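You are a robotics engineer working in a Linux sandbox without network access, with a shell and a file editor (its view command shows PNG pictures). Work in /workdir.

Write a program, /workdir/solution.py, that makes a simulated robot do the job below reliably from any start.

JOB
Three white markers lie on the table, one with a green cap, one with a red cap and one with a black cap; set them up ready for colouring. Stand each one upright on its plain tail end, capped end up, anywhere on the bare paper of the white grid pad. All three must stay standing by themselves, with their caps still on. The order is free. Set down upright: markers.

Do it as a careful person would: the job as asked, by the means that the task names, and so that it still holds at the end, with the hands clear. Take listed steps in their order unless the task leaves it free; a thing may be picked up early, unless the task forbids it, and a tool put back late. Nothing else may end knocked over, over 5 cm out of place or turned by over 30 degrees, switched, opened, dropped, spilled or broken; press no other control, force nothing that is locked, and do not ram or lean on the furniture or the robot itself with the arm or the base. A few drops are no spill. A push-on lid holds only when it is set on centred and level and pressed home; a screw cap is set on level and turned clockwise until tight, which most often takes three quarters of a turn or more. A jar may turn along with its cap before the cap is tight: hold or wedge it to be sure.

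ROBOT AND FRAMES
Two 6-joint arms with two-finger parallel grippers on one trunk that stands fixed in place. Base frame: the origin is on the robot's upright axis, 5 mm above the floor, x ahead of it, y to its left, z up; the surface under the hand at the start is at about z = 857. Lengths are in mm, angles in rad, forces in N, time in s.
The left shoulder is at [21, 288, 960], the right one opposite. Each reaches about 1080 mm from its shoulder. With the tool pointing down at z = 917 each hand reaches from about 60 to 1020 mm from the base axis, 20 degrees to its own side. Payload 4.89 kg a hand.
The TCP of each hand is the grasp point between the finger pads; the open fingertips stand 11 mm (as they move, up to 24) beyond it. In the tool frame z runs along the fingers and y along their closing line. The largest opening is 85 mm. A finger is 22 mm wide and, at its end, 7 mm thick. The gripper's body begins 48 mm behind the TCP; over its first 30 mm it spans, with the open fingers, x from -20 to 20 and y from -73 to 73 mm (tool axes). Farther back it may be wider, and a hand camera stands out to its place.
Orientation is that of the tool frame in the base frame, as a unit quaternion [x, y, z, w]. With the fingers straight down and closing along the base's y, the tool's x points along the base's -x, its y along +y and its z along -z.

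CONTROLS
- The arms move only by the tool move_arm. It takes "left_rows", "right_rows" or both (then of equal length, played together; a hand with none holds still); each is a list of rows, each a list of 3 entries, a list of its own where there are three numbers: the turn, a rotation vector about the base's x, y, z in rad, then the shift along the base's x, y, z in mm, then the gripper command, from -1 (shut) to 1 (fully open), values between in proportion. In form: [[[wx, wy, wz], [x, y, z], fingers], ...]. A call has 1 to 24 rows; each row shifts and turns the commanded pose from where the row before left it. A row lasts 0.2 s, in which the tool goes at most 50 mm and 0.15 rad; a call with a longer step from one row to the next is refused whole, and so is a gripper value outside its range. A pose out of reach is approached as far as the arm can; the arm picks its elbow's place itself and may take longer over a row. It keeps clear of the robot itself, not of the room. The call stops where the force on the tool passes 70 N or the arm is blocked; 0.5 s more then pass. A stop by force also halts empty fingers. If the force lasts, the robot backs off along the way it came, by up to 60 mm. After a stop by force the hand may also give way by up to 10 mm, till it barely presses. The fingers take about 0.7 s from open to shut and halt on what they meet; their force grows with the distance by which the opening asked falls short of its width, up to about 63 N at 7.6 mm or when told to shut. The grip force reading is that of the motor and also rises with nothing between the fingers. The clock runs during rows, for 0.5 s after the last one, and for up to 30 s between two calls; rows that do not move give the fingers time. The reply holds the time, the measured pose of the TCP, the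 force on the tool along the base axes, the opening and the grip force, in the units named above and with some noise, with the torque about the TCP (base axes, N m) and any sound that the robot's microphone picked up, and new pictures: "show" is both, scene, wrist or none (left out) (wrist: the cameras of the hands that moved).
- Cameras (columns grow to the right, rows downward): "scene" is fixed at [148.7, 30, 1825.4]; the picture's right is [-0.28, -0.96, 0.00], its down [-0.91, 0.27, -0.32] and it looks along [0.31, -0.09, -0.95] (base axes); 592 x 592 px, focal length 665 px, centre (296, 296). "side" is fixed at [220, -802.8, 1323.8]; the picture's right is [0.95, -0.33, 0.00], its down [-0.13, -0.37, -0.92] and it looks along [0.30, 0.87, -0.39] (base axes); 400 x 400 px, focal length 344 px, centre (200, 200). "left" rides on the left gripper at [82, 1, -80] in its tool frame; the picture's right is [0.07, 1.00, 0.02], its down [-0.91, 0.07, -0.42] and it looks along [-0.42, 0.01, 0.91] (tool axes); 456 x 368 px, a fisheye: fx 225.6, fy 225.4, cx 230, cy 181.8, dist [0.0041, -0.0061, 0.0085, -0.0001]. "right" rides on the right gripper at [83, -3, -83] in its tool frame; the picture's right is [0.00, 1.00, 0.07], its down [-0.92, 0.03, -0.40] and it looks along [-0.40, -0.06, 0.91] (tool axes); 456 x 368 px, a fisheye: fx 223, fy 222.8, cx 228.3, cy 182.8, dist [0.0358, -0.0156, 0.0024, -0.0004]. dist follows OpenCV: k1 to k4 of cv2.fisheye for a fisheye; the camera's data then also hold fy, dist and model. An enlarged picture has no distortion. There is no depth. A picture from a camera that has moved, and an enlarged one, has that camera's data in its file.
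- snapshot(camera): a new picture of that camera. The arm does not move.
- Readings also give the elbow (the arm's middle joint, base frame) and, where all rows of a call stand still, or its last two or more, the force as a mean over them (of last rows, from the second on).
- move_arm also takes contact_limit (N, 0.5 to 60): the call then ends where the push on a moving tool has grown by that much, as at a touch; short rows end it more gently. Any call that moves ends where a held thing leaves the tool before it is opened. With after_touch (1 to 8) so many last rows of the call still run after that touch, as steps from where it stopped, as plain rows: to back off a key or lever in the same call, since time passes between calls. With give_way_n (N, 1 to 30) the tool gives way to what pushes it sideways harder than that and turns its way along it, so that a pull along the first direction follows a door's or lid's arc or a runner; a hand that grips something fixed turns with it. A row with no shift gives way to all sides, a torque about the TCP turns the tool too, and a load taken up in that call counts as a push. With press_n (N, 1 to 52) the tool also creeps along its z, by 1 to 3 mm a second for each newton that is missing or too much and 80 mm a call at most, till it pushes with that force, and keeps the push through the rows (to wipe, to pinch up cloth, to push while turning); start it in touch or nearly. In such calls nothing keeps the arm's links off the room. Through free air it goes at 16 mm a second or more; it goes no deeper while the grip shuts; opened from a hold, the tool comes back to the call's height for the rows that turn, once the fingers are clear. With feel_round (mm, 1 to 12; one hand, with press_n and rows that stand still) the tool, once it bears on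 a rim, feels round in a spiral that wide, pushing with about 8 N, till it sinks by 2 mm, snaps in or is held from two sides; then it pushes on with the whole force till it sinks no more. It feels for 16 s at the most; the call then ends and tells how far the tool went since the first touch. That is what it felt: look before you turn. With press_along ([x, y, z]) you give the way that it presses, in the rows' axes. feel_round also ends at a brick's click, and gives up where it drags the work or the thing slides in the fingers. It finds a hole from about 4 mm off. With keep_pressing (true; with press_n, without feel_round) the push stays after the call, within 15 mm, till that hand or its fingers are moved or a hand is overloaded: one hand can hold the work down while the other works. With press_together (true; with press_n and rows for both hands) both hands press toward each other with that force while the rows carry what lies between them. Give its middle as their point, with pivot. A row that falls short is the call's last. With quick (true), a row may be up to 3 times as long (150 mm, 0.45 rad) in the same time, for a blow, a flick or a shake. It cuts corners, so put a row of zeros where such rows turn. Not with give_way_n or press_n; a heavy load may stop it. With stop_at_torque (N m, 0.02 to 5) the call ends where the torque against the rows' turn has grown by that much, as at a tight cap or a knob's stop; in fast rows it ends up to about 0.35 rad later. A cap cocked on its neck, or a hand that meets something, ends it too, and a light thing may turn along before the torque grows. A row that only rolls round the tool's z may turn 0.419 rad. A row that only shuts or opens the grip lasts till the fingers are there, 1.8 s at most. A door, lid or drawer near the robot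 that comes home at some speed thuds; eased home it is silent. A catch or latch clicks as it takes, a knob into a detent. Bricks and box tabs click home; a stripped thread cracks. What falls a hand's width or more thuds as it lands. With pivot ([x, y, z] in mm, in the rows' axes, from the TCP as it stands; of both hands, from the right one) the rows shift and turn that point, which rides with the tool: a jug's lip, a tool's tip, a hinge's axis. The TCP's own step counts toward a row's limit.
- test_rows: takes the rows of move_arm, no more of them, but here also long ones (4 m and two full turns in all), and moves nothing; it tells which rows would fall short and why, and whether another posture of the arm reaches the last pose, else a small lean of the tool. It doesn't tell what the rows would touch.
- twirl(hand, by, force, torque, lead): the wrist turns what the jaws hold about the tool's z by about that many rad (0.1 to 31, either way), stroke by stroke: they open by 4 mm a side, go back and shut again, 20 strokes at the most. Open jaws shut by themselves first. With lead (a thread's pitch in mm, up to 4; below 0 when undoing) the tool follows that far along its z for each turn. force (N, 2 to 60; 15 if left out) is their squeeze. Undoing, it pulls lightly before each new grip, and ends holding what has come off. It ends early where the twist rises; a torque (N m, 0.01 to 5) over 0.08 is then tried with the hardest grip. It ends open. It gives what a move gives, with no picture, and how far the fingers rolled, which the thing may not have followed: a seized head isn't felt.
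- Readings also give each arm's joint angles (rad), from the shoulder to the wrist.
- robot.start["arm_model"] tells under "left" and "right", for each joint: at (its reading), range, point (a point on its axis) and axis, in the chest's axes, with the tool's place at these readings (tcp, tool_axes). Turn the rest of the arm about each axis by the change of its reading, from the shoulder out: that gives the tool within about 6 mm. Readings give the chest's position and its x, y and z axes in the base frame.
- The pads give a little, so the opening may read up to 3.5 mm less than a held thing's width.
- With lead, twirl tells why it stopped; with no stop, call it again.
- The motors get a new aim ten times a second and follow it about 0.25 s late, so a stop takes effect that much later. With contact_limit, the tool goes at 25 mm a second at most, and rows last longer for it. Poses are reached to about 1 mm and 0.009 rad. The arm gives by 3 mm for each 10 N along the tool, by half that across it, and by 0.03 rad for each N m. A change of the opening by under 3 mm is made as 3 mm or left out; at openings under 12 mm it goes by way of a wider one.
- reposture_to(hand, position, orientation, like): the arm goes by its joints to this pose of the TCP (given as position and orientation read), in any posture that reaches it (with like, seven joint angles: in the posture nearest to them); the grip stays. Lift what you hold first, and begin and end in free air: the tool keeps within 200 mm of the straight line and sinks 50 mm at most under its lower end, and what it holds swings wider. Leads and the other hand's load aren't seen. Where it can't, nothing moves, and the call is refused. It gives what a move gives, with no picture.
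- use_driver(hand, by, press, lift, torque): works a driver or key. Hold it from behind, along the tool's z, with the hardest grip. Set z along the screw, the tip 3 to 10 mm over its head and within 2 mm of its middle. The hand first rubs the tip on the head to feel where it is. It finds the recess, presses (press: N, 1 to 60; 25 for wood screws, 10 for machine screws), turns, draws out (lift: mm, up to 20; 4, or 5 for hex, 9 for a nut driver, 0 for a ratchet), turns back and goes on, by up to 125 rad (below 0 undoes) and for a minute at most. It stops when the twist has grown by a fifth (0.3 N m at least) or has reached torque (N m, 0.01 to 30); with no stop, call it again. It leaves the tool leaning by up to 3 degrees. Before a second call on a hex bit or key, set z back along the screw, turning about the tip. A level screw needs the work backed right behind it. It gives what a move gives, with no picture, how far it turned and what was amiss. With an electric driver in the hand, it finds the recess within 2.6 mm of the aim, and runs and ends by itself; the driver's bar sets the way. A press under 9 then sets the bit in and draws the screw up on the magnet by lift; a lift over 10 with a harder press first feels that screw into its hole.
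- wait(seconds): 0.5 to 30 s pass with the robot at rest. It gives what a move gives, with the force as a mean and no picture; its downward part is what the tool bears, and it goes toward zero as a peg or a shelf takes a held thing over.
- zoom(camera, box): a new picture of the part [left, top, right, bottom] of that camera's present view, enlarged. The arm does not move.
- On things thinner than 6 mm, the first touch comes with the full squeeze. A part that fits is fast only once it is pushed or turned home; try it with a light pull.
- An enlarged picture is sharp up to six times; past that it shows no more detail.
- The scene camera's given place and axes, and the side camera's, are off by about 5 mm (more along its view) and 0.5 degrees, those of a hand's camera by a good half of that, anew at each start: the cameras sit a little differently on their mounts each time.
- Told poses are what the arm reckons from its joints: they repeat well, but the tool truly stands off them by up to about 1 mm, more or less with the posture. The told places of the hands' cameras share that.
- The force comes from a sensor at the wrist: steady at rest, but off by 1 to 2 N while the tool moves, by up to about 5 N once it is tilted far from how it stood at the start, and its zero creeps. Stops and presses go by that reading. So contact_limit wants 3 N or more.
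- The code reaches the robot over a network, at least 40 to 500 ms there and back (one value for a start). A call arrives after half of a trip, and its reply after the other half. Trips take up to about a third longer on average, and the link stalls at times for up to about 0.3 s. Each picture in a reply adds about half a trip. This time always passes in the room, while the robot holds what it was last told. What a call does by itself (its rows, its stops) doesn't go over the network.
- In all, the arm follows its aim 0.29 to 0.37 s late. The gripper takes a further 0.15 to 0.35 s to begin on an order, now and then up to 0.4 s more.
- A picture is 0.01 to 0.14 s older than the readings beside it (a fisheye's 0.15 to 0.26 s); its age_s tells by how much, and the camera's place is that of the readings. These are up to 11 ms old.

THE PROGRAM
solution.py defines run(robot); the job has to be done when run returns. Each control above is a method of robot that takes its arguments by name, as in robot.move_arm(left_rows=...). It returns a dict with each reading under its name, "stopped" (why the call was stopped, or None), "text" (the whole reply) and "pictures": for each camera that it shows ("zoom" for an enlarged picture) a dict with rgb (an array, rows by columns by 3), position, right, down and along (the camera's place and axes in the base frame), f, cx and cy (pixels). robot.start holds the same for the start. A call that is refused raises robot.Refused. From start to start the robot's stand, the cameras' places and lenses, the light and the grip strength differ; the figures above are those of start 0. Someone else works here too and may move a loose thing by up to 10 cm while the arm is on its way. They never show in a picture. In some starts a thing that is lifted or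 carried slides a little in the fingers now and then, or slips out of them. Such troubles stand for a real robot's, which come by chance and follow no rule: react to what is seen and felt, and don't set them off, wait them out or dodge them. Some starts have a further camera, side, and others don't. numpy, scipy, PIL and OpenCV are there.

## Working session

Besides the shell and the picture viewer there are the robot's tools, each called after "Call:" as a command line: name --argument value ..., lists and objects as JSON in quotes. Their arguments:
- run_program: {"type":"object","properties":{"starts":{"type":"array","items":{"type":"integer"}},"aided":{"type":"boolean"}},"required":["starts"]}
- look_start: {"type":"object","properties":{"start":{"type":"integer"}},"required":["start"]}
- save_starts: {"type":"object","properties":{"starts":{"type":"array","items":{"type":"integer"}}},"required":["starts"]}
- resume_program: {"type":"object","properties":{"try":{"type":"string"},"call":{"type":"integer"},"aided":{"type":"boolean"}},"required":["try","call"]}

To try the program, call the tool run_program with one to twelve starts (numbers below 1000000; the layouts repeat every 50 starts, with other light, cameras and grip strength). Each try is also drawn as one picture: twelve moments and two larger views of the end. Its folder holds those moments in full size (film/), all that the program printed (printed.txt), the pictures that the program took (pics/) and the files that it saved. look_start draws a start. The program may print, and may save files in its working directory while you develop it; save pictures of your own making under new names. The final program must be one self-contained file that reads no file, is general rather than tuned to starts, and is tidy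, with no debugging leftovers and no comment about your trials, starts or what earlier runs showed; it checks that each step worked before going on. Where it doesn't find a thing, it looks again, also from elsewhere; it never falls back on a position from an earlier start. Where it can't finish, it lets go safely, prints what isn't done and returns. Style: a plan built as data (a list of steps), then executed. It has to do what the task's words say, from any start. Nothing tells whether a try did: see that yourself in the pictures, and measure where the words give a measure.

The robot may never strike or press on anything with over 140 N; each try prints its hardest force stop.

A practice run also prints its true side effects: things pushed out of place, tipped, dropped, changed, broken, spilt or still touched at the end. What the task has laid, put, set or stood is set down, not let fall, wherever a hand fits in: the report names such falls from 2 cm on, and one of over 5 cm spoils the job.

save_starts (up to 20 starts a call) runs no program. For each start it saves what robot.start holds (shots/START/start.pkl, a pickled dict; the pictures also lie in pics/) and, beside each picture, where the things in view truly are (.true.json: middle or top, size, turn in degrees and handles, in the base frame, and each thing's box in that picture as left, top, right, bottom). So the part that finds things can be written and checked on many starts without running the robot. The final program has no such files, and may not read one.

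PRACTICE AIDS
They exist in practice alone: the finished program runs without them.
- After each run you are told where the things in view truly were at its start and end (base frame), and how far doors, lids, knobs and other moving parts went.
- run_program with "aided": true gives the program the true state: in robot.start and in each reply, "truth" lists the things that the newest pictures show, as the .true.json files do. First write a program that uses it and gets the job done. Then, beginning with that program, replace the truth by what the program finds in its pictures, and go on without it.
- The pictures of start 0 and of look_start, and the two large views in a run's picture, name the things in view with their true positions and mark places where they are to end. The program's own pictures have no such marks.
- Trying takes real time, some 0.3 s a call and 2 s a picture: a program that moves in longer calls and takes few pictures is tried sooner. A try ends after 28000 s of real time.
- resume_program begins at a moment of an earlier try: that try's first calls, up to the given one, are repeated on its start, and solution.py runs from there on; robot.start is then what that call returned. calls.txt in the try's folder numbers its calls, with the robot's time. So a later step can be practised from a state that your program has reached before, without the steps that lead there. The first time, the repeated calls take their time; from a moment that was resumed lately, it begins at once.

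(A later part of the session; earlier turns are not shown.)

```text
truly, at the start (base frame, mm): green marker middle [379.0, 4.0, 755.0], turned -102.0 degrees; grid paper pad middle [631.0, 29.0, 753.0], turned -86.0 degrees; red marker middle [380.0, -172.0, 755.0], turned -101.0 degrees; black marker middle [351.0, 144.0, 755.0], turned 76.0 degrees; tea stamp case spine middle [691.0, 235.0, 762.0], turned to -0.0 degrees (shut 0.0, open 90.0); tea stamp case sleeve middle [696.0, 171.0, 768.0], turned to -0.0 degrees (shut 0.0, open 5.0); tea stamp case lid middle [696.0, 167.0, 766.0], turned to -0.0 degrees (shut 0.0, open 90.0); moth stamp middle [723.0, 426.0, 752.0], turned -88.0 degrees; tea stamp case middle [696.0, 170.0, 758.0], turned -86.0 degrees; best-wishes stamp middle [768.0, 427.0, 752.0], turned -88.0 degrees; daisy stamp sheet middle [770.0, 427.0, 751.0], turned -88.0 degrees; garden stamp case middle [561.0, 401.0, 754.0], turned -84.0 degrees; desk mat middle [668.0, 482.0, 750.0], turned -86.0 degrees; daisy stamp middle [817.0, 446.0, 752.0], turned -88.0 degrees; garden stamp case spine middle [554.0, 474.0, 752.0], turned to 90.0 degrees (shut 0.0, open 90.0); fern stamp middle [718.0, 525.0, 752.0], turned -82.0 degrees
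truly, at the end (base frame, mm): green marker middle [556.0, 5.0, 817.0], turned 136.0 degrees; grid paper pad middle [631.0, 29.0, 753.0], turned -86.0 degrees; red marker middle [567.0, -129.0, 817.0], turned 105.0 degrees; black marker middle [546.0, 157.0, 817.0], turned 15.0 degrees; garden stamp case middle [561.0, 401.0, 754.0], turned -84.0 degrees; garden stamp case spine middle [554.0, 474.0, 752.0], turned to 90.0 degrees (shut 0.0, open 90.0); stamp positioner lid middle [600.0, -398.0, 760.0], turned to -0.0 degrees (shut 0.0, open 174.0); black marker cap middle [546.0, 157.0, 872.0], turned 15.0 degrees; round greeting stamp middle [602.0, -384.0, 756.0], turned 94.0 degrees; stamp positioner middle [607.0, -398.0, 754.0], turned -86.0 degrees; red ink pad lid middle [570.0, -553.0, 763.0], turned to -0.0 degrees (shut 0.0, open 118.0); garden stamp case lid middle [547.0, 550.0, 753.0], turned to 90.0 degrees (shut 0.0, open 90.0); garden stamp case sleeve middle [547.0, 545.0, 751.0], turned to -0.0 degrees (shut 0.0, open 5.0); red ink pad middle [571.0, -553.0, 755.0], turned -82.0 degrees; red marker cap middle [567.0, -129.0, 872.0], turned 105.0 degrees; black ink cube lid middle [676.0, -519.0, 766.0], turned -44.0 degrees
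truly, parts that move: tea stamp case spine turns from 0 (shut) to 90 (open) degrees: -0 at the start, -0 to -0 on the way, -0 at the end; tea stamp case sleeve turns from 0 (shut) to 5 (open) degrees: -0 at the start, -0 to -0 on the way, -0 at the end; tea stamp case lid turns from 0 (shut) to 90 (open) degrees: -0 at the start, -0 to -0 on the way, -0 at the end; garden stamp case spine turns from 0 (shut) to 90 (open) degrees: 90 at the start, 90 to 90 on the way, 90 at the end; month stamp case spine turns from 0 (shut) to 90 (open) degrees: -0 at the start, -0 to -0 on the way, -0 at the end; garden stamp case lid turns from 0 (shut) to 90 (open) degrees: 90 at the start, 90 to 90 on the way, 90 at the end; garden stamp case sleeve turns from 0 (shut) to 5 (open) degrees: -0 at the start, -0 to -0 on the way, -0 at the end; stamp positioner lid turns from 0 (shut) to 174 (open) degrees: -0 at the start, -0 to -0 on the way, -0 at the end

start 9: the program ran to its end; ended at 124 s after 79 calls; force stops 0; side effects: none; picture: runs/005_start9/film.png
truly, at the start (base frame, mm): green marker middle [359.0, 9.0, 712.0], turned -83.0 degrees; grid paper pad middle [620.0, 13.0, 709.0], turned -90.0 degrees; red marker middle [364.0, -167.0, 712.0], turned -103.0 degrees; black marker middle [359.0, 149.0, 712.0], turned 72.0 degrees; tea stamp case spine middle [695.0, 218.0, 718.0], turned to -0.0 degrees (shut 0.0, open 90.0); tea stamp case sleeve middle [696.0, 153.0, 725.0], turned to -0.0 degrees (shut 0.0, open 5.0); garden stamp case middle [574.0, 397.0, 711.0], turned -88.0 degrees; tea stamp case lid middle [696.0, 148.0, 723.0], turned to -0.0 degrees (shut 0.0, open 90.0); tea stamp case middle [696.0, 152.0, 714.0], turned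 -90.0 degrees; moth stamp middle [741.0, 411.0, 709.0], turned -92.0 degrees; round greeting stamp middle [563.0, -407.0, 712.0], turned 90.0 degrees; stamp positioner lid middle [559.0, -422.0, 716.0], turned to -0.0 degrees (shut 0.0, open 174.0); stamp positioner middle [567.0, -422.0, 711.0], turned -90.0 degrees; test print card middle [740.0, -421.0, 705.0], its own corners [[668.0, -392.0, 705.0], [697.0, -485.0, 705.0], [813.0, -449.0, 705.0], [784.0, -356.0, 705.0]], 100% lying open; best-wishes stamp middle [787.0, 409.0, 709.0], turned -92.0 degrees; desk mat middle [689.0, 472.0, 706.0], turned -90.0 degrees
truly, at the end (base frame, mm): green marker middle [542.0, 14.0, 775.0], turned 120.0 degrees; grid paper pad middle [620.0, 13.0, 709.0], turned -90.0 degrees; red marker middle [543.0, -144.0, 775.0], turned -30.0 degrees; black marker middle [542.0, 169.0, 775.0], turned 46.0 degrees; stamp positioner lid middle [559.0, -422.0, 716.0], turned to -0.0 degrees (shut 0.0, open 174.0); round greeting stamp middle [563.0, -407.0, 712.0], turned 90.0 degrees; stamp positioner middle [567.0, -422.0, 711.0], turned -90.0 degrees; black marker cap middle [542.0, 169.0, 831.0], turned 46.0 degrees; garden stamp case middle [574.0, 397.0, 711.0], turned -88.0 degrees; garden stamp case spine middle [571.0, 471.0, 708.0], turned to 90.0 degrees (shut 0.0, open 90.0); red ink pad lid middle [519.0, -574.0, 720.0], turned to -0.0 degrees (shut 0.0, open 118.0); red marker cap middle [543.0, -144.0, 831.0], turned -30.0 degrees; red ink pad middle [521.0, -574.0, 712.0], turned -93.0 degrees; garden stamp case lid middle [569.0, 549.0, 710.0], turned to 90.0 degrees (shut 0.0, open 90.0); garden stamp case sleeve middle [569.0, 545.0, 707.0], turned to -0.0 degrees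 (shut 0.0, open 5.0); black ink cube lid middle [628.0, -565.0, 722.0], turned -47.0 degrees
truly, parts that move: tea stamp case spine turns from 0 (shut) to 90 (open) degrees: -0 at the start, -0 to -0 on the way, -0 at the end; tea stamp case sleeve turns from 0 (shut) to 5 (open) degrees: -0 at the start, -0 to -0 on the way, -0 at the end; tea stamp case lid turns from 0 (shut) to 90 (open) degrees: -0 at the start, -0 to -0 on the way, -0 at the end; stamp positioner lid turns from 0 (shut) to 174 (open) degrees: -0 at the start, -0 to -0 on the way, -0 at the end; garden stamp case spine turns from 0 (shut) to 90 (open) degrees: 90 at the start, 90 to 90 on the way, 90 at the end; garden stamp case lid turns from 0 (shut) to 90 (open) degrees: 90 at the start, 90 to 90 on the way, 90 at the end; garden stamp case sleeve turns from 0 (shut) to 5 (open) degrees: -0 at the start, -0 to -0 on the way, -0 at the end; month stamp case spine turns from 0 (shut) to 90 (open) degrees: -0 at the start, -0 to -0 on the way, -0 at the end

start 10: the program ran to its end; ended at 118 s after 76 calls; force stops 0; side effects: none; picture: runs/005_start10/film.png
truly, at the start (base frame, mm): green marker middle [374.0, -4.0, 696.0], turned 95.0 degrees; grid paper pad middle [619.0, 37.0, 693.0], turned -88.0 degrees; red marker middle [374.0, -155.0, 696.0], turned 109.0 degrees; black marker middle [355.0, 136.0, 696.0], turned 99.0 degrees; tea stamp case spine middle [685.0, 237.0, 702.0], turned to -0.0 degrees (shut 0.0, open 90.0); red marker cap middle [426.0, -141.0, 696.0], turned 114.0 degrees; moth stamp middle [723.0, 424.0, 693.0], turned -90.0 degrees; round greeting stamp middle [578.0, -368.0, 697.0], turned 92.0 degrees; tea stamp case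 sleeve middle [687.0, 175.0, 709.0], turned to -0.0 degrees (shut 0.0, open 5.0); stamp positioner lid middle [575.0, -382.0, 700.0], turned to -0.0 degrees (shut 0.0, open 174.0); daisy stamp sheet middle [769.0, 424.0, 692.0], turned -90.0 degrees; garden stamp case middle [563.0, 405.0, 695.0], turned -86.0 degrees; tea stamp case lid middle [688.0, 170.0, 707.0], turned to -0.0 degrees (shut 0.0, open 90.0); stamp positioner middle [582.0, -382.0, 695.0], turned -88.0 degrees; month stamp case spine middle [696.0, -46.0, 702.0], turned to -0.0 degrees (shut 0.0, open 90.0); desk mat middle [670.0, 481.0, 691.0], turned -88.0 degrees
truly, at the end (base frame, mm): green marker middle [545.0, -6.0, 757.0], turned -90.0 degrees; grid paper pad middle [619.0, 37.0, 693.0], turned -88.0 degrees; red marker middle [550.0, -118.0, 757.0], turned 0.0 degrees; black marker middle [540.0, 166.0, 757.0], turned 45.0 degrees; stamp positioner lid middle [575.0, -382.0, 700.0], turned to -0.0 degrees (shut 0.0, open 174.0); garden stamp case middle [563.0, 405.0, 695.0], turned -86.0 degrees; garden stamp case spine middle [558.0, 476.0, 693.0], turned to 90.0 degrees (shut 0.0, open 90.0); red ink pad lid middle [552.0, -529.0, 704.0], turned to -0.0 degrees (shut 0.0, open 118.0); black marker cap middle [540.0, 166.0, 811.0], turned 45.0 degrees; round greeting stamp middle [578.0, -368.0, 697.0], turned 92.0 degrees; stamp positioner middle [582.0, -382.0, 695.0], turned -88.0 degrees; red ink pad middle [553.0, -529.0, 696.0], turned -97.0 degrees; garden stamp case lid middle [553.0, 552.0, 694.0], turned to 90.0 degrees (shut 0.0, open 90.0); garden stamp case sleeve middle [553.0, 547.0, 692.0], turned to -0.0 degrees (shut 0.0, open 5.0); black ink cube lid middle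 [635.0, -517.0, 706.0], turned -70.0 degrees; black ink cube middle [635.0, -517.0, 698.0], turned -70.0 degrees
truly, parts that move: tea stamp case spine turns from 0 (shut) to 90 (open) degrees: -0 at the start, -0 to -0 on the way, -0 at the end; tea stamp case sleeve turns from 0 (shut) to 5 (open) degrees: -0 at the start, -0 to -0 on the way, -0 at the end; stamp positioner lid turns from 0 (shut) to 174 (open) degrees: -0 at the start, -0 to -0 on the way, -0 at the end; tea stamp case lid turns from 0 (shut) to 90 (open) degrees: -0 at the start, -0 to -0 on the way, -0 at the end; month stamp case spine turns from 0 (shut) to 90 (open) degrees: -0 at the start, -0 to -0 on the way, -0 at the end; garden stamp case spine turns from 0 (shut) to 90 (open) degrees: 90 at the start, 90 to 90 on the way, 90 at the end; garden stamp case lid turns from 0 (shut) to 90 (open) degrees: 90 at the start, 90 to 90 on the way, 90 at the end; garden stamp case sleeve turns from 0 (shut) to 5 (open) degrees: -0 at the start, -0 to -0 on the way, -0 at the end

start 13: the program ran to its end; ended at 165 s after 94 calls; force stops 0; side effects: none; picture: runs/005_start13/film.png
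truly, at the start (base frame, mm): green marker middle [391.0, -177.0, 887.0], turned 71.0 degrees; grid paper pad middle [664.0, -14.0, 884.0], turned -91.0 degrees; red marker middle [384.0, 112.0, 887.0], turned 82.0 degrees; black marker middle [375.0, -19.0, 887.0], turned 94.0 degrees; green marker cap middle [448.0, -200.0, 887.0], turned 74.0 degrees; red marker cap middle [444.0, 100.0, 887.0], turned 85.0 degrees; black marker cap middle [436.0, -18.0, 887.0], turned 97.0 degrees; garden stamp case middle [620.0, 408.0, 886.0], turned -89.0 degrees; tea stamp case spine middle [750.0, 210.0, 894.0], turned to -0.0 degrees (shut 0.0, open 90.0); tea stamp case sleeve middle [749.0, 139.0, 902.0], turned to -0.0 degrees (shut 0.0, open 5.0); tea stamp case lid middle [749.0, 134.0, 900.0], turned to -0.0 degrees (shut 0.0, open 90.0); round greeting stamp middle [594.0, -473.0, 887.0], turned 89.0 degrees; tea stamp case middle [749.0, 138.0, 890.0], turned -91.0 degrees; stamp positioner lid middle [589.0, -489.0, 892.0], turned to -0.0 degrees (shut 0.0, open 174.0); month stamp case spine middle [747.0, -113.0, 894.0], turned to -0.0 degrees (shut 0.0, open 90.0); stamp positioner middle [598.0, -489.0, 885.0], turned -91.0 degrees
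truly, at the end (base frame, mm): green marker middle [576.0, -183.0, 957.0], turned -29.0 degrees; grid paper pad middle [664.0, -14.0, 884.0], turned -91.0 degrees; red marker middle [581.0, 137.0, 957.0], turned 15.0 degrees; black marker middle [577.0, -33.0, 957.0], turned 1.0 degrees; green marker cap middle [576.0, -183.0, 1018.0], turned -29.0 degrees; stamp positioner lid middle [589.0, -489.0, 892.0], turned to -0.0 degrees (shut 0.0, open 174.0); round greeting stamp middle [594.0, -473.0, 887.0], turned 89.0 degrees; stamp positioner middle [598.0, -489.0, 885.0], turned -91.0 degrees; garden stamp case middle [620.0, 408.0, 886.0], turned -89.0 degrees; garden stamp case spine middle [619.0, 490.0, 883.0], turned to 90.0 degrees (shut 0.0, open 90.0); red marker cap middle [581.0, 137.0, 1018.0], turned 15.0 degrees; garden stamp case sleeve middle [617.0, 570.0, 882.0], turned to -0.0 degrees (shut 0.0, open 5.0); garden stamp case lid middle [617.0, 576.0, 884.0], turned to 90.0 degrees (shut 0.0, open 90.0); red ink pad lid middle [548.0, -658.0, 896.0], turned to -0.0 degrees (shut 0.0, open 118.0); red ink pad middle [549.0, -657.0, 887.0], turned -82.0 degrees; desk mat middle [747.0, 489.0, 881.0], turned -91.0 degrees
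truly, parts that move: tea stamp case spine turns from 0 (shut) to 90 (open) degrees: -0 at the start, -0 to -0 on the way, -0 at the end; tea stamp case sleeve turns from 0 (shut) to 5 (open) degrees: -0 at the start, -0 to -0 on the way, -0 at the end; tea stamp case lid turns from 0 (shut) to 90 (open) degrees: -0 at the start, -0 to -0 on the way, -0 at the end; stamp positioner lid turns from 0 (shut) to 174 (open) degrees: -0 at the start, -0 to -0 on the way, -0 at the end; month stamp case spine turns from 0 (shut) to 90 (open) degrees: -0 at the start, -0 to -0 on the way, -0 at the end; garden stamp case spine turns from 0 (shut) to 90 (open) degrees: 90 at the start, 90 to 90 on the way, 90 at the end; garden stamp case sleeve turns from 0 (shut) to 5 (open) degrees: -0 at the start, -0 to -0 on the way, -0 at the end; garden stamp case lid turns from 0 (shut) to 90 (open) degrees: 90 at the start, 90 to 90 on the way, 90 at the end

start 14: the program ran to its end; ended at 141 s after 94 calls; force stops 0; side effects: none; picture: runs/005_start14/film.png
truly, at the start (base frame, mm): green marker middle [382.0, 18.0, 661.0], turned 105.0 degrees; grid paper pad middle [629.0, 51.0, 658.0], turned -84.0 degrees; red marker middle [374.0, -133.0, 661.0], turned 95.0 degrees; black marker middle [360.0, 111.0, 661.0], turned 101.0 degrees; moth stamp middle [705.0, 437.0, 658.0], turned -86.0 degrees; tea stamp case spine middle [680.0, 251.0, 667.0], turned to -0.0 degrees (shut 0.0, open 90.0); best-wishes stamp middle [749.0, 440.0, 658.0], turned -86.0 degrees; garden stamp case middle [550.0, 408.0, 660.0], turned -82.0 degrees; daisy stamp sheet middle [750.0, 440.0, 657.0], turned -86.0 degrees; red marker cap middle [427.0, -131.0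, 661.0], turned 98.0 degrees; desk mat middle [650.0, 489.0, 656.0], turned -84.0 degrees; sprig stamp middle [798.0, 422.0, 658.0], turned -86.0 degrees; tea stamp case sleeve middle [687.0, 190.0, 673.0], turned to -0.0 degrees (shut 0.0, open 5.0); tea stamp case lid middle [687.0, 185.0, 671.0], turned to -0.0 degrees (shut 0.0, open 90.0); daisy stamp middle [795.0, 460.0, 658.0], turned -86.0 degrees; garden stamp case spine middle [540.0, 478.0, 658.0], turned to 90.0 degrees (shut 0.0, open 90.0)
truly, at the end (base frame, mm): green marker middle [558.0, 46.0, 721.0], turned 30.0 degrees; grid paper pad middle [629.0, 51.0, 658.0], turned -84.0 degrees; red marker middle [572.0, -103.0, 721.0], turned -29.0 degrees; black marker middle [541.0, 190.0, 721.0], turned 46.0 degrees; black marker cap middle [541.0, 190.0, 774.0], turned 46.0 degrees; garden stamp case middle [550.0, 408.0, 660.0], turned -82.0 degrees; garden stamp case spine middle [540.0, 478.0, 658.0], turned to 90.0 degrees (shut 0.0, open 90.0); red ink pad lid middle [589.0, -514.0, 669.0], turned to -0.0 degrees (shut 0.0, open 118.0); garden stamp case lid middle [530.0, 551.0, 659.0], turned to 90.0 degrees (shut 0.0, open 90.0); garden stamp case sleeve middle [531.0, 547.0, 657.0], turned to -0.0 degrees (shut 0.0, open 5.0); stamp positioner lid middle [613.0, -364.0, 665.0], turned to -0.0 degrees (shut 0.0, open 174.0); red ink pad middle [590.0, -514.0, 661.0], turned -76.0 degrees; round greeting stamp middle [615.0, -350.0, 662.0], turned 96.0 degrees; stamp positioner middle [620.0, -363.0, 660.0], turned -84.0 degrees; desk mat middle [650.0, 489.0, 656.0], turned -84.0 degrees; red marker cap middle [572.0, -103.0, 774.0], turned -29.0 degrees
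truly, parts that move: tea stamp case spine turns from 0 (shut) to 90 (open) degrees: -0 at the start, -0 to -0 on the way, -0 at the end; tea stamp case sleeve turns from 0 (shut) to 5 (open) degrees: -0 at the start, -0 to -0 on the way, -0 at the end; tea stamp case lid turns from 0 (shut) to 90 (open) degrees: -0 at the start, -0 to -0 on the way, -0 at the end; garden stamp case spine turns from 0 (shut) to 90 (open) degrees: 90 at the start, 90 to 90 on the way, 90 at the end; stamp positioner lid turns from 0 (shut) to 174 (open) degrees: -0 at the start, -0 to -0 on the way, -0 at the end; month stamp case spine turns from 0 (shut) to 90 (open) degrees: -0 at the start, -0 to -0 on the way, -0 at the end; garden stamp case lid turns from 0 (shut) to 90 (open) degrees: 90 at the start, 90 to 90 on the way, 90 at the end; garden stamp case sleeve turns from 0 (shut) to 5 (open) degrees: -0 at the start, -0 to -0 on the way, -0 at the end

start 15: the program ran to its end; ended at 138 s after 79 calls; force stops 0; side effects: none; picture: runs/005_start15/film.png
truly, at the start (base frame, mm): green marker middle [378.0, -94.0, 768.0], turned 81.0 degrees; grid paper pad middle [646.0, 85.0, 766.0], turned -84.0 degrees; red marker middle [382.0, 199.0, 768.0], turned -98.0 degrees; black marker middle [393.0, 45.0, 768.0], turned -102.0 degrees; tea stamp case spine middle [699.0, 295.0, 775.0], turned to -0.0 degrees (shut 0.0, open 90.0); garden stamp case middle [562.0, 458.0, 767.0], turned -82.0 degrees; tea stamp case sleeve middle [706.0, 231.0, 782.0], turned to -0.0 degrees (shut 0.0, open 5.0); tea stamp case lid middle [707.0, 226.0, 780.0], turned to -0.0 degrees (shut 0.0, open 90.0); round greeting stamp middle [631.0, -333.0, 769.0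], turned 96.0 degrees; tea stamp case middle [706.0, 230.0, 771.0], turned -84.0 degrees; stamp positioner lid middle [629.0, -348.0, 773.0], turned to -0.0 degrees (shut 0.0, open 174.0); month stamp case spine middle [730.0, 5.0, 775.0], turned to -0.0 degrees (shut 0.0, open 90.0); stamp positioner middle [637.0, -347.0, 767.0], turned -84.0 degrees; test print card middle [807.0, -329.0, 762.0], its own corners [[733.0, -308.0, 762.0], [771.0, -397.0, 762.0], [882.0, -350.0, 762.0], [844.0, -261.0, 762.0]], 100% lying open; garden stamp case spine middle [552.0, 531.0, 765.0], turned to 90.0 degrees (shut 0.0, open 90.0); season stamp sheet middle [767.0, 57.0, 779.0], turned 55.0 degrees
truly, at the end (base frame, mm): green marker middle [586.0, -76.0, 831.0], turned -14.0 degrees; grid paper pad middle [646.0, 85.0, 766.0], turned -84.0 degrees; red marker middle [554.0, 230.0, 831.0], turned 31.0 degrees; black marker middle [571.0, 59.0, 831.0], turned 135.0 degrees; red marker cap middle [554.0, 230.0, 887.0], turned 31.0 degrees; garden stamp case middle [562.0, 458.0, 767.0], turned -82.0 degrees; garden stamp case spine middle [552.0, 531.0, 765.0], turned to 90.0 degrees (shut 0.0, open 90.0); red ink pad lid middle [607.0, -503.0, 776.0], turned to -0.0 degrees (shut 0.0, open 118.0); red ink pad middle [608.0, -503.0, 768.0], turned -74.0 degrees; stamp positioner lid middle [629.0, -348.0, 773.0], turned to -0.0 degrees (shut 0.0, open 174.0); round greeting stamp middle [631.0, -333.0, 769.0], turned 96.0 degrees; stamp positioner middle [637.0, -347.0, 767.0], turned -84.0 degrees; garden stamp case sleeve middle [543.0, 603.0, 764.0], turned to -0.0 degrees (shut 0.0, open 5.0); garden stamp case lid middle [542.0, 608.0, 766.0], turned to 90.0 degrees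 (shut 0.0, open 90.0); desk mat middle [667.0, 544.0, 763.0], turned -84.0 degrees; black ink cube lid middle [720.0, -471.0, 779.0], turned -79.0 degrees
truly, parts that move: tea stamp case spine turns from 0 (shut) to 90 (open) degrees: -0 at the start, -0 to -0 on the way, -0 at the end; tea stamp case sleeve turns from 0 (shut) to 5 (open) degrees: -0 at the start, -0 to -0 on the way, -0 at the end; tea stamp case lid turns from 0 (shut) to 90 (open) degrees: -0 at the start, -0 to -0 on the way, -0 at the end; stamp positioner lid turns from 0 (shut) to 174 (open) degrees: -0 at the start, -0 to -0 on the way, -0 at the end; month stamp case spine turns from 0 (shut) to 90 (open) degrees: -0 at the start, -0 to -0 on the way, -0 at the end; garden stamp case spine turns from 0 (shut) to 90 (open) degrees: 90 at the start, 90 to 90 on the way, 90 at the end; month stamp case sleeve turns from 0 (shut) to 5 (open) degrees: 0 at the start, 0 to 0 on the way, 0 at the end; month stamp case lid turns from 0 (shut) to 90 (open) degrees: -0 at the start, -0 to -0 on the way, -0 at the end

start 16: the program ran to its end; ended at 118 s after 76 calls; force stops 0; side effects: none; picture: runs/005_start16/film.png
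truly, at the start (base frame, mm): green marker middle [679.0, 68.0, 741.0], turned 91.0 degrees; grid paper pad middle [936.0, 44.0, 738.0], turned -94.0 degrees; red marker middle [666.0, -126.0, 741.0], turned 80.0 degrees; black marker middle [692.0, 160.0, 741.0], turned 91.0 degrees; red marker cap middle [718.0, -137.0, 741.0], turned 83.0 degrees; stamp positioner lid middle [844.0, -366.0, 745.0], turned to -0.0 degrees (shut 0.0, open 174.0); round greeting stamp middle [849.0, -352.0, 742.0], turned 86.0 degrees; stamp positioner middle [852.0, -366.0, 740.0], turned -94.0 degrees; black marker cap middle [745.0, 158.0, 741.0], turned 94.0 degrees; garden stamp case middle [921.0, 415.0, 740.0], turned -93.0 degrees; garden stamp case spine middle [925.0, 486.0, 738.0], turned to 90.0 degrees (shut 0.0, open 90.0); red ink pad lid middle [799.0, -510.0, 749.0], turned to -0.0 degrees (shut 0.0, open 118.0); red ink pad middle [800.0, -510.0, 741.0], turned -85.0 degrees; garden stamp case sleeve middle [928.0, 556.0, 737.0], turned to -0.0 degrees (shut 0.0, open 5.0); garden stamp case lid middle [928.0, 561.0, 739.0], turned to 90.0 degrees (shut 0.0, open 90.0); green marker cap middle [733.0, 66.0, 741.0], turned 94.0 degrees
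truly, at the end (base frame, mm): green marker middle [861.0, 50.0, 802.0], turned 15.0 degrees; grid paper pad middle [936.0, 44.0, 738.0], turned -94.0 degrees; red marker middle [877.0, 161.0, 802.0], turned 0.0 degrees; black marker middle [855.0, -100.0, 802.0], turned 0.0 degrees
truly, parts that move: stamp positioner lid turns from 0 (shut) to 174 (open) degrees: -0 at the start, -0 to -0 on the way, -0 at the end; garden stamp case spine turns from 0 (shut) to 90 (open) degrees: 90 at the start, 90 to 90 on the way, 90 at the end; red ink pad lid turns from 0 (shut) to 118 (open) degrees: -0 at the start, -0 to -0 on the way, -0 at the end; garden stamp case sleeve turns from 0 (shut) to 5 (open) degrees: -0 at the start, -0 to -0 on the way, -0 at the end; garden stamp case lid turns from 0 (shut) to 90 (open) degrees: 90 at the start, 90 to 90 on the way, 90 at the end; month stamp case spine turns from 0 (shut) to 90 (open) degrees: -0 at the start, -0 to -0 on the way, -0 at the end; tea stamp case lid turns from 0 (shut) to 90 (open) degrees: -0 at the start, -0 to -0 on the way, -0 at the end; tea stamp case sleeve turns from 0 (shut) to 5 (open) degrees: -0 at the start, -0 to -0 on the way, -0 at the end

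start 17: the program ran to its end; ended at 125 s after 79 calls; force stops 0; side effects: none; picture: runs/005_start17/film.png
truly, at the start (base frame, mm): green marker middle [497.0, 160.0, 849.0], turned 75.0 degrees; grid paper pad middle [760.0, 4.0, 846.0], turned -96.0 degrees; red marker middle [460.0, -161.0, 849.0], turned -101.0 degrees; black marker middle [483.0, -9.0, 849.0], turned -82.0 degrees; green marker cap middle [555.0, 141.0, 849.0], turned 79.0 degrees; tumbler middle [566.0, 427.0, 893.0], turned -158.0 degrees; red marker cap middle [401.0, -146.0, 849.0], turned -98.0 degrees; garden stamp case middle [760.0, 424.0, 848.0], turned -95.0 degrees; tea stamp case spine middle [868.0, 216.0, 857.0], turned to -0.0 degrees (shut 0.0, open 90.0); tea stamp case sleeve middle [860.0, 146.0, 864.0], turned to -0.0 degrees (shut 0.0, open 5.0); tea stamp case lid middle [859.0, 141.0, 862.0], turned to -0.0 degrees (shut 0.0, open 90.0); tea stamp case middle [860.0, 145.0, 853.0], turned -96.0 degrees; round greeting stamp middle [645.0, -441.0, 850.0], turned 84.0 degrees; black marker cap middle [423.0, -15.0, 849.0], turned -78.0 degrees; stamp positioner lid middle [639.0, -457.0, 854.0], turned to -0.0 degrees (shut 0.0, open 174.0); stamp positioner middle [648.0, -458.0, 848.0], turned -96.0 degrees
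truly, at the end (base frame, mm): green marker middle [688.0, 139.0, 919.0], turned 0.0 degrees; grid paper pad middle [760.0, 4.0, 846.0], turned -96.0 degrees; red marker middle [657.0, -156.0, 919.0], turned -30.0 degrees; black marker middle [672.0, -29.0, 919.0], turned -105.0 degrees; tumbler middle [566.0, 427.0, 893.0], turned -158.0 degrees; stamp positioner lid middle [639.0, -457.0, 854.0], turned to -0.0 degrees (shut 0.0, open 174.0); round greeting stamp middle [645.0, -441.0, 850.0], turned 84.0 degrees; stamp positioner middle [648.0, -458.0, 848.0], turned -96.0 degrees; red ink pad lid middle [578.0, -617.0, 858.0], turned to -0.0 degrees (shut 0.0, open 118.0); red marker cap middle [657.0, -156.0, 979.0], turned -30.0 degrees; red ink pad middle [579.0, -617.0, 849.0], turned -86.0 degrees; green marker cap middle [688.0, 139.0, 979.0], turned 0.0 degrees; garden stamp case middle [760.0, 424.0, 848.0], turned -95.0 degrees; garden stamp case spine middle [766.0, 505.0, 846.0], turned to 90.0 degrees (shut 0.0, open 90.0); black ink cube lid middle [752.0, -588.0, 861.0], turned -107.0 degrees; purple ink cube lid middle [712.0, -653.0, 861.0], turned -113.0 degrees
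truly, parts that move: tea stamp case spine turns from 0 (shut) to 90 (open) degrees: -0 at the start, -0 to -0 on the way, -0 at the end; tea stamp case sleeve turns from 0 (shut) to 5 (open) degrees: -0 at the start, -0 to -0 on the way, -0 at the end; tea stamp case lid turns from 0 (shut) to 90 (open) degrees: -0 at the start, -0 to -0 on the way, -0 at the end; stamp positioner lid turns from 0 (shut) to 174 (open) degrees: -0 at the start, -0 to -0 on the way, -0 at the end; month stamp case spine turns from 0 (shut) to 90 (open) degrees: -0 at the start, -0 to -0 on the way, -0 at the end; red ink pad lid turns from 0 (shut) to 118 (open) degrees: -0 at the start, -0 to -0 on the way, -0 at the end; garden stamp case spine turns from 0 (shut) to 90 (open) degrees: 90 at the start, 90 to 90 on the way, 90 at the end; month stamp case sleeve turns from 0 (shut) to 5 (open) degrees: 0 at the start, 0 to 0 on the way, 0 at the end

start 23: the program ran to its end; ended at 108 s after 76 calls; force stops 0; side effects: none; picture: runs/005_start23/film.png
truly, at the start (base frame, mm): green marker middle [440.0, -167.0, 888.0], turned 69.0 degrees; grid paper pad middle [756.0, 14.0, 885.0], turned -95.0 degrees; red marker middle [462.0, 5.0, 888.0], turned 84.0 degrees; black marker middle [482.0, 165.0, 888.0], turned 103.0 degrees; black marker cap middle [543.0, 175.0, 887.0], turned 106.0 degrees; green marker cap middle [496.0, -193.0, 887.0], turned 72.0 degrees; tumbler middle [548.0, 374.0, 933.0], turned -145.0 degrees; red marker cap middle [523.0, -6.0, 887.0], turned 87.0 degrees; round greeting stamp middle [648.0, -441.0, 888.0], turned 85.0 degrees; stamp positioner lid middle [643.0, -457.0, 892.0], turned to -0.0 degrees (shut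 0.0, open 174.0); stamp positioner middle [651.0, -458.0, 886.0], turned -95.0 degrees; tea stamp case sleeve middle [854.0, 160.0, 903.0], turned to -0.0 degrees (shut 0.0, open 5.0); tea stamp case lid middle [854.0, 155.0, 900.0], turned to -0.0 degrees (shut 0.0, open 90.0); month stamp case spine middle [831.0, -92.0, 895.0], turned to -0.0 degrees (shut 0.0, open 90.0); tea stamp case middle [854.0, 159.0, 891.0], turned -95.0 degrees; tea stamp case spine middle [861.0, 232.0, 895.0], turned to -0.0 degrees (shut 0.0, open 90.0)
truly, at the end (base frame, mm): green marker middle [654.0, -150.0, 958.0], turned -30.0 degrees; grid paper pad middle [756.0, 14.0, 885.0], turned -95.0 degrees; red marker middle [666.0, -23.0, 958.0], turned 0.0 degrees; black marker middle [681.0, 150.0, 958.0], turned 30.0 degrees; tumbler middle [548.0, 374.0, 933.0], turned -145.0 degrees; stamp positioner lid middle [643.0, -457.0, 892.0], turned to -0.0 degrees (shut 0.0, open 174.0); round greeting stamp middle [648.0, -441.0, 888.0], turned 85.0 degrees; stamp positioner middle [651.0, -458.0, 886.0], turned -95.0 degrees; green marker cap middle [654.0, -150.0, 1020.0], turned -30.0 degrees; red ink pad lid middle [596.0, -621.0, 896.0], turned to -0.0 degrees (shut 0.0, open 118.0); red ink pad middle [597.0, -621.0, 887.0], turned -95.0 degrees; black marker cap middle [681.0, 150.0, 1020.0], turned 30.0 degrees; garden stamp case middle [747.0, 441.0, 886.0], turned -94.0 degrees; garden stamp case spine middle [752.0, 523.0, 884.0], turned to 90.0 degrees (shut 0.0, open 90.0)
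truly, parts that move: stamp positioner lid turns from 0 (shut) to 174 (open) degrees: -0 at the start, -0 to -0 on the way, -0 at the end; tea stamp case sleeve turns from 0 (shut) to 5 (open) degrees: -0 at the start, -0 to -0 on the way, -0 at the end; tea stamp case lid turns from 0 (shut) to 90 (open) degrees: -0 at the start, -0 to -0 on the way, -0 at the end; month stamp case spine turns from 0 (shut) to 90 (open) degrees: -0 at the start, -0 to -0 on the way, -0 at the end; tea stamp case spine turns from 0 (shut) to 90 (open) degrees: -0 at the start, -0 to -0 on the way, -0 at the end; garden stamp case spine turns from 0 (shut) to 90 (open) degrees: 90 at the start, 90 to 90 on the way, 90 at the end; red ink pad lid turns from 0 (shut) to 118 (open) degrees: -0 at the start, -0 to -0 on the way, -0 at the end
```

```bash
cd /workdir && ls . src dev runs && cat src/00_head.py src/10_geometry.py src/20_view.py
```

```text
.:
dev
pics
runs
shots
solution.py
src
start0

dev:
aided.py
aided_run.py
base_exp.py
core.py
logwrap.py
m.png
m1.png
mont.py
ov.py
plantest.py
selfc.py
sheet.py
truth.py

runs:
003_start0
004_start1
004_start2
004_start25
004_start31
004_start5
004_start6
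005_start10
005_start13
005_start14
005_start15
005_start16
005_start17
005_start23
005_start3
005_start4
005_start7
005_start8
005_start9

src:
00_head.py
10_geometry.py
20_view.py
40_arm.py
50_plan.py
"""Stand the three markers on the grid pad, capped end up.

A marker is pinched with the hand leaning toward its tail, so that a quarter
turn about the closing line brings it upright with the hand still clear of the
table. Lengths are in mm, angles in rad, places in the base frame.
"""
from dataclasses import dataclass, field, replace

import cv2
import numpy as np
from scipy import ndimage, optimize
from scipy.spatial import ConvexHull
from scipy.spatial.distance import cdist
from scipy.spatial.transform import Rotation

UP = np.array([0.0, 0.0, 1.0])
COLOURS = ("green", "red", "black")

# The hand, in its tool frame.
PINCH = np.array([-6.0, 0.0, 20.0])
FINGER_CORNER = np.array([-11.0, 0.0, 23.0])
FULL_OPENING, PICK_OPENING, RELEASE_OPENING = 85.0, 36.0, 50.0
HAND_SPHERES = np.array([
    [0, 20, 10, 15], [0, -20, 10, 15], [0, 26, -18, 18], [0, -26, -18, 18],
    [0, 42, -45, 24], [0, -42, -45, 24], [0, 42, -72, 24], [0, -42, -72, 24],
    [85, 0, -92, 23], [55, 0, -112, 16], [-48, 0, -112, 26],
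    [0, 0, -85, 40], [0, 0, -125, 45], [0, 0, -165, 46], [0, 0, -205, 46], [0, 0, -255, 52]], float)
FINGER_SPHERES, UPPER_ARM_SPHERES = 4, 6
JUTTING_SPHERES, FOREARM_SPHERES = slice(4, 11), slice(18, 23)

# A marker: the nominal length of its white barrel, and the rest as shares of that length.
BARREL = 108.0
CAP_SHARE, WIDTH_SHARE, AXIS_SHARE, GRIP_SHARE = 0.283, 0.143, 0.063, 0.77

# Heights over the table.
TRAVEL_HEIGHT, HOVER_HEIGHT = 220.0, 100.0
CARRY_HEIGHTS = (22.0, 175.0)
PAD_HEIGHT, CREST, LAST_GAP = 6.0, 20.0, 14.0
FLAT_THINGS, TALL_THINGS = 16.0, 115.0

PICK_LEANS = np.radians([20, 25, 30, 35, 40, 45])
BEST_LEAN = np.radians(30)
WITHDRAWAL = 70.0

# Room to keep from each kind of obstacle: the least, the wanted, and how much it counts.
ROOM = {
    "joints": (0.04, 0.3, 6), "table": (-8, 15, 6), "clutter": (-np.inf, 30, 1),
    "trunk": (-20, 40, 6), "other arm": (0, 70, 6), "standing": (6, 40, 10),
    "own arm": (22, 50, 8),
}
FORBIDDEN = 1000.0


class Setback(Exception):
    """A step did not have the result it should have."""


@dataclass
class Marker:
    colour: str
    tail: np.ndarray
    axis: np.ndarray
    barrel: float
    score: float = 0.0

    def at(self, share):
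        """The point of the axis so many barrel lengths from the tail."""
        return self.tail + self.axis * self.barrel * share

    @property
    def top(self):
        return self.at(1 + CAP_SHARE)


# ---------------------------------------------------------------- geometry

def unit(v):
    v = np.asarray(v, float)
    return v / np.maximum(np.linalg.norm(v, axis=-1, keepdims=True), 1e-9)


def dot(a, b):
    return np.sum(a * b, axis=-1)


def heading(yaw):
    yaw = np.asarray(yaw, float)
    return np.stack([np.cos(yaw), np.sin(yaw), np.zeros_like(yaw)], -1)


def azimuth(v):
    return np.arctan2(v[..., 1], v[..., 0])


def turn_between(first, second):
    """Rotation vector, in base axes, that takes one tool frame into another."""
    return Rotation.from_matrix(second @ np.swapaxes(first, -1, -2)).as_rotvec()


def gap_to_segment(points, a, b):
    share = np.clip(dot(points - a, b - a) / max(dot(b - a, b - a), 1e-9), 0, 1)
    return np.linalg.norm(points - a - share[..., None] * (b - a), axis=-1)


def depth_inside(outline, points):
    """How far points lie inside a convex outline on the table; below 0 outside it."""
    return -(points[..., :2] @ outline[:, :2].T + outline[:, 2]).max(axis=-1)


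def tool_frames(poses):
    """TCP positions and tool axes of poses [x, y, z, yaw, lean].

    x, y, z place the pinch point. The closing line is level, the camera's side
    faces the azimuth yaw, and lean swings the fingertips toward that side.
    """
    poses = np.asarray(poses, float)
    side, lean = heading(poses[..., 3]), poses[..., 4:5]
    x = side * np.cos(lean) + UP * np.sin(lean)
    z = side * np.sin(lean) - UP * np.cos(lean)
    axes = np.stack([x, np.cross(z, x), z], -1)
    return poses[..., :3] - axes @ PINCH, axes


def shifted(pose, offset):
    moved = np.array(pose, float)
    moved[..., :3] += offset
    return moved


def route(corners, stride=35.0, turn=0.12):
    """Closely spaced poses on the way through the given ones, without the first."""
    legs = []
    for a, b in zip(corners, corners[1:]):
        steps = max(np.linalg.norm(b[:3] - a[:3]) / stride, np.linalg.norm(b[3:] - a[3:]) / turn)
        legs.append(np.linspace(a, b, int(steps) + 2)[1:])
    return np.concatenate(legs)


class Linkage:
    """One arm's kinematics, elbow up, and the spheres that enclose its links."""

    def __init__(self, start, side):
        model = start["arm_model"][side]
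        chest, axes = np.array(start["chest position"]), np.array(start["chest axes"])
        point = chest + np.array(model["point"]) @ axes
        hinge, roll = np.array(model["axis"])[[1, 6]] @ axes
        tcp = chest + np.array(model["tcp"]) @ axes
        self.base = point[0]
        self.offset = (point - self.base) @ hinge
        self.upper = np.linalg.norm(np.cross(point[3] - point[1], hinge))
        self.fore = np.linalg.norm(np.cross(point[4] - point[3], hinge))
        self.neck = np.linalg.norm(np.cross(tcp - point[5], roll))
        self.hand = abs((tcp - point[5]) @ roll)
        self.bend_limit = model["range"][3][1]
        self.roll_limit = model["range"][6][1]

    def bearing(self, tcp, axes):
        """Azimuth of the plane in which the arm folds."""
        out = tcp - self.hand * axes[..., 2] - self.base
        radius = np.hypot(out[..., 0], out[..., 1])
        return azimuth(out) - np.arcsin(np.clip(self.offset[6] / radius, -1, 1))

    def unwound(self, poses):
        """The same poses with each yaw in the one turn that the wrist can roll through."""
        poses = np.array(poses, float)
        bearing = self.bearing(*tool_frames(poses))
        poses[..., 3] = bearing + (poses[..., 3] - bearing) % (2 * np.pi)
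        return poses

    def posture(self, poses):
        """For n poses: sphere centres, their radii and the least spare joint travel."""
        tcp, axes = tool_frames(poses)
        radial = heading(self.bearing(tcp, axes))
        hinge = np.cross(UP, radial)
        wrist = tcp - self.hand * axes[..., 2]
        neck = unit(np.cross(axes[..., 2], hinge))
        reach = wrist - self.neck * neck - self.base
        out, high = dot(reach, radial), reach[:, 2]
        cosine = (out ** 2 + high ** 2 - self.upper ** 2 - self.fore ** 2) / (2 * self.upper * self.fore)
        bend = np.arccos(np.clip(cosine, -1, 1))
        lift = np.arctan2(out, high) - np.arctan2(self.fore * np.sin(bend), self.upper + self.fore * np.cos(bend))
        roll = np.arccos(np.clip(-dot(axes[..., 0], neck), -1, 1))
        spare = np.min([bend - 0.3, self.bend_limit - bend, self.roll_limit - roll,
                        dot(wrist - self.base, radial) / 100 - 1], axis=0)

        elbow = self.base + self.upper * (radial * np.sin(lift)[:, None] + UP * np.cos(lift)[:, None])
        cuff = self.base + radial * out[:, None] + UP * high[:, None]
        balls = [(tcp + axes @ ball[:3], ball[3]) for ball in HAND_SPHERES]
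        balls += [(cuff + hinge * self.offset[6] + neck * step, 50) for step in (-20, 45)]
        balls += [(cuff + hinge * self.offset[6] * share, 52) for share in (-0.1, 0.5)]
        balls += [(cuff + (elbow - cuff) * share + hinge * self.offset[3], 50) for share in np.linspace(0.15, 1, 6)]
        balls += [(elbow + (self.base - elbow) * share + hinge * self.offset[1], 70)
                  for share in np.linspace(0, 1, UPPER_ARM_SPHERES)]
        return np.stack([ball[0] for ball in balls], 1), np.array([ball[1] for ball in balls]), spare


# ---------------------------------------------------------------- pictures

class View:
    """A picture together with its camera."""

    def __init__(self, picture):
        self.rgb = np.asarray(picture["rgb"], np.float32)
        self.eye = np.array(picture["position"], float)
        self.axes = np.array([picture["right"], picture["down"], picture["along"]], float)
        self.focal = np.array([picture["f"], picture.get("fy", picture["f"])], float)
        self.centre = np.array([picture["cx"], picture["cy"]], float)
        self.fisheye = picture.get("model") == "fisheye"
        self.dist = np.append(picture.get("dist", []), np.zeros(5))

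    def project(self, points):
        """Pixels of base-frame points, and whether the picture holds them."""
        ray = (np.asarray(points, float) - self.eye) @ self.axes.T
        flat = ray[..., :2] / np.maximum(ray[..., 2:], 1e-3)
        radius = np.maximum(np.linalg.norm(flat, axis=-1, keepdims=True), 1e-9)
        angle = np.arctan(radius)
        if self.fisheye:
            flat = flat / radius * angle * np.polyval([*self.dist[3::-1], 1], angle ** 2)
        else:
            flat = flat * np.polyval([*self.dist[[4, 1, 0]], 1], np.minimum(radius, 1) ** 2)
        pixel = flat * self.focal + self.centre
        inside = np.all((pixel > 1) & (pixel < np.array(self.rgb.shape[1::-1]) - 1), axis=-1)
        return pixel, inside & (angle[..., 0] < 1.0)

    def sample(self, points):
        """Colours at a 2-d array of base-frame points, and where they are valid."""
        pixel, inside = self.project(points)
        pixel = np.clip(pixel - 0.5, -1, 4096).astype(np.float32)
        return cv2.remap(self.rgb, pixel, None, cv2.INTER_LINEAR, borderMode=cv2.BORDER_REPLICATE), inside
```

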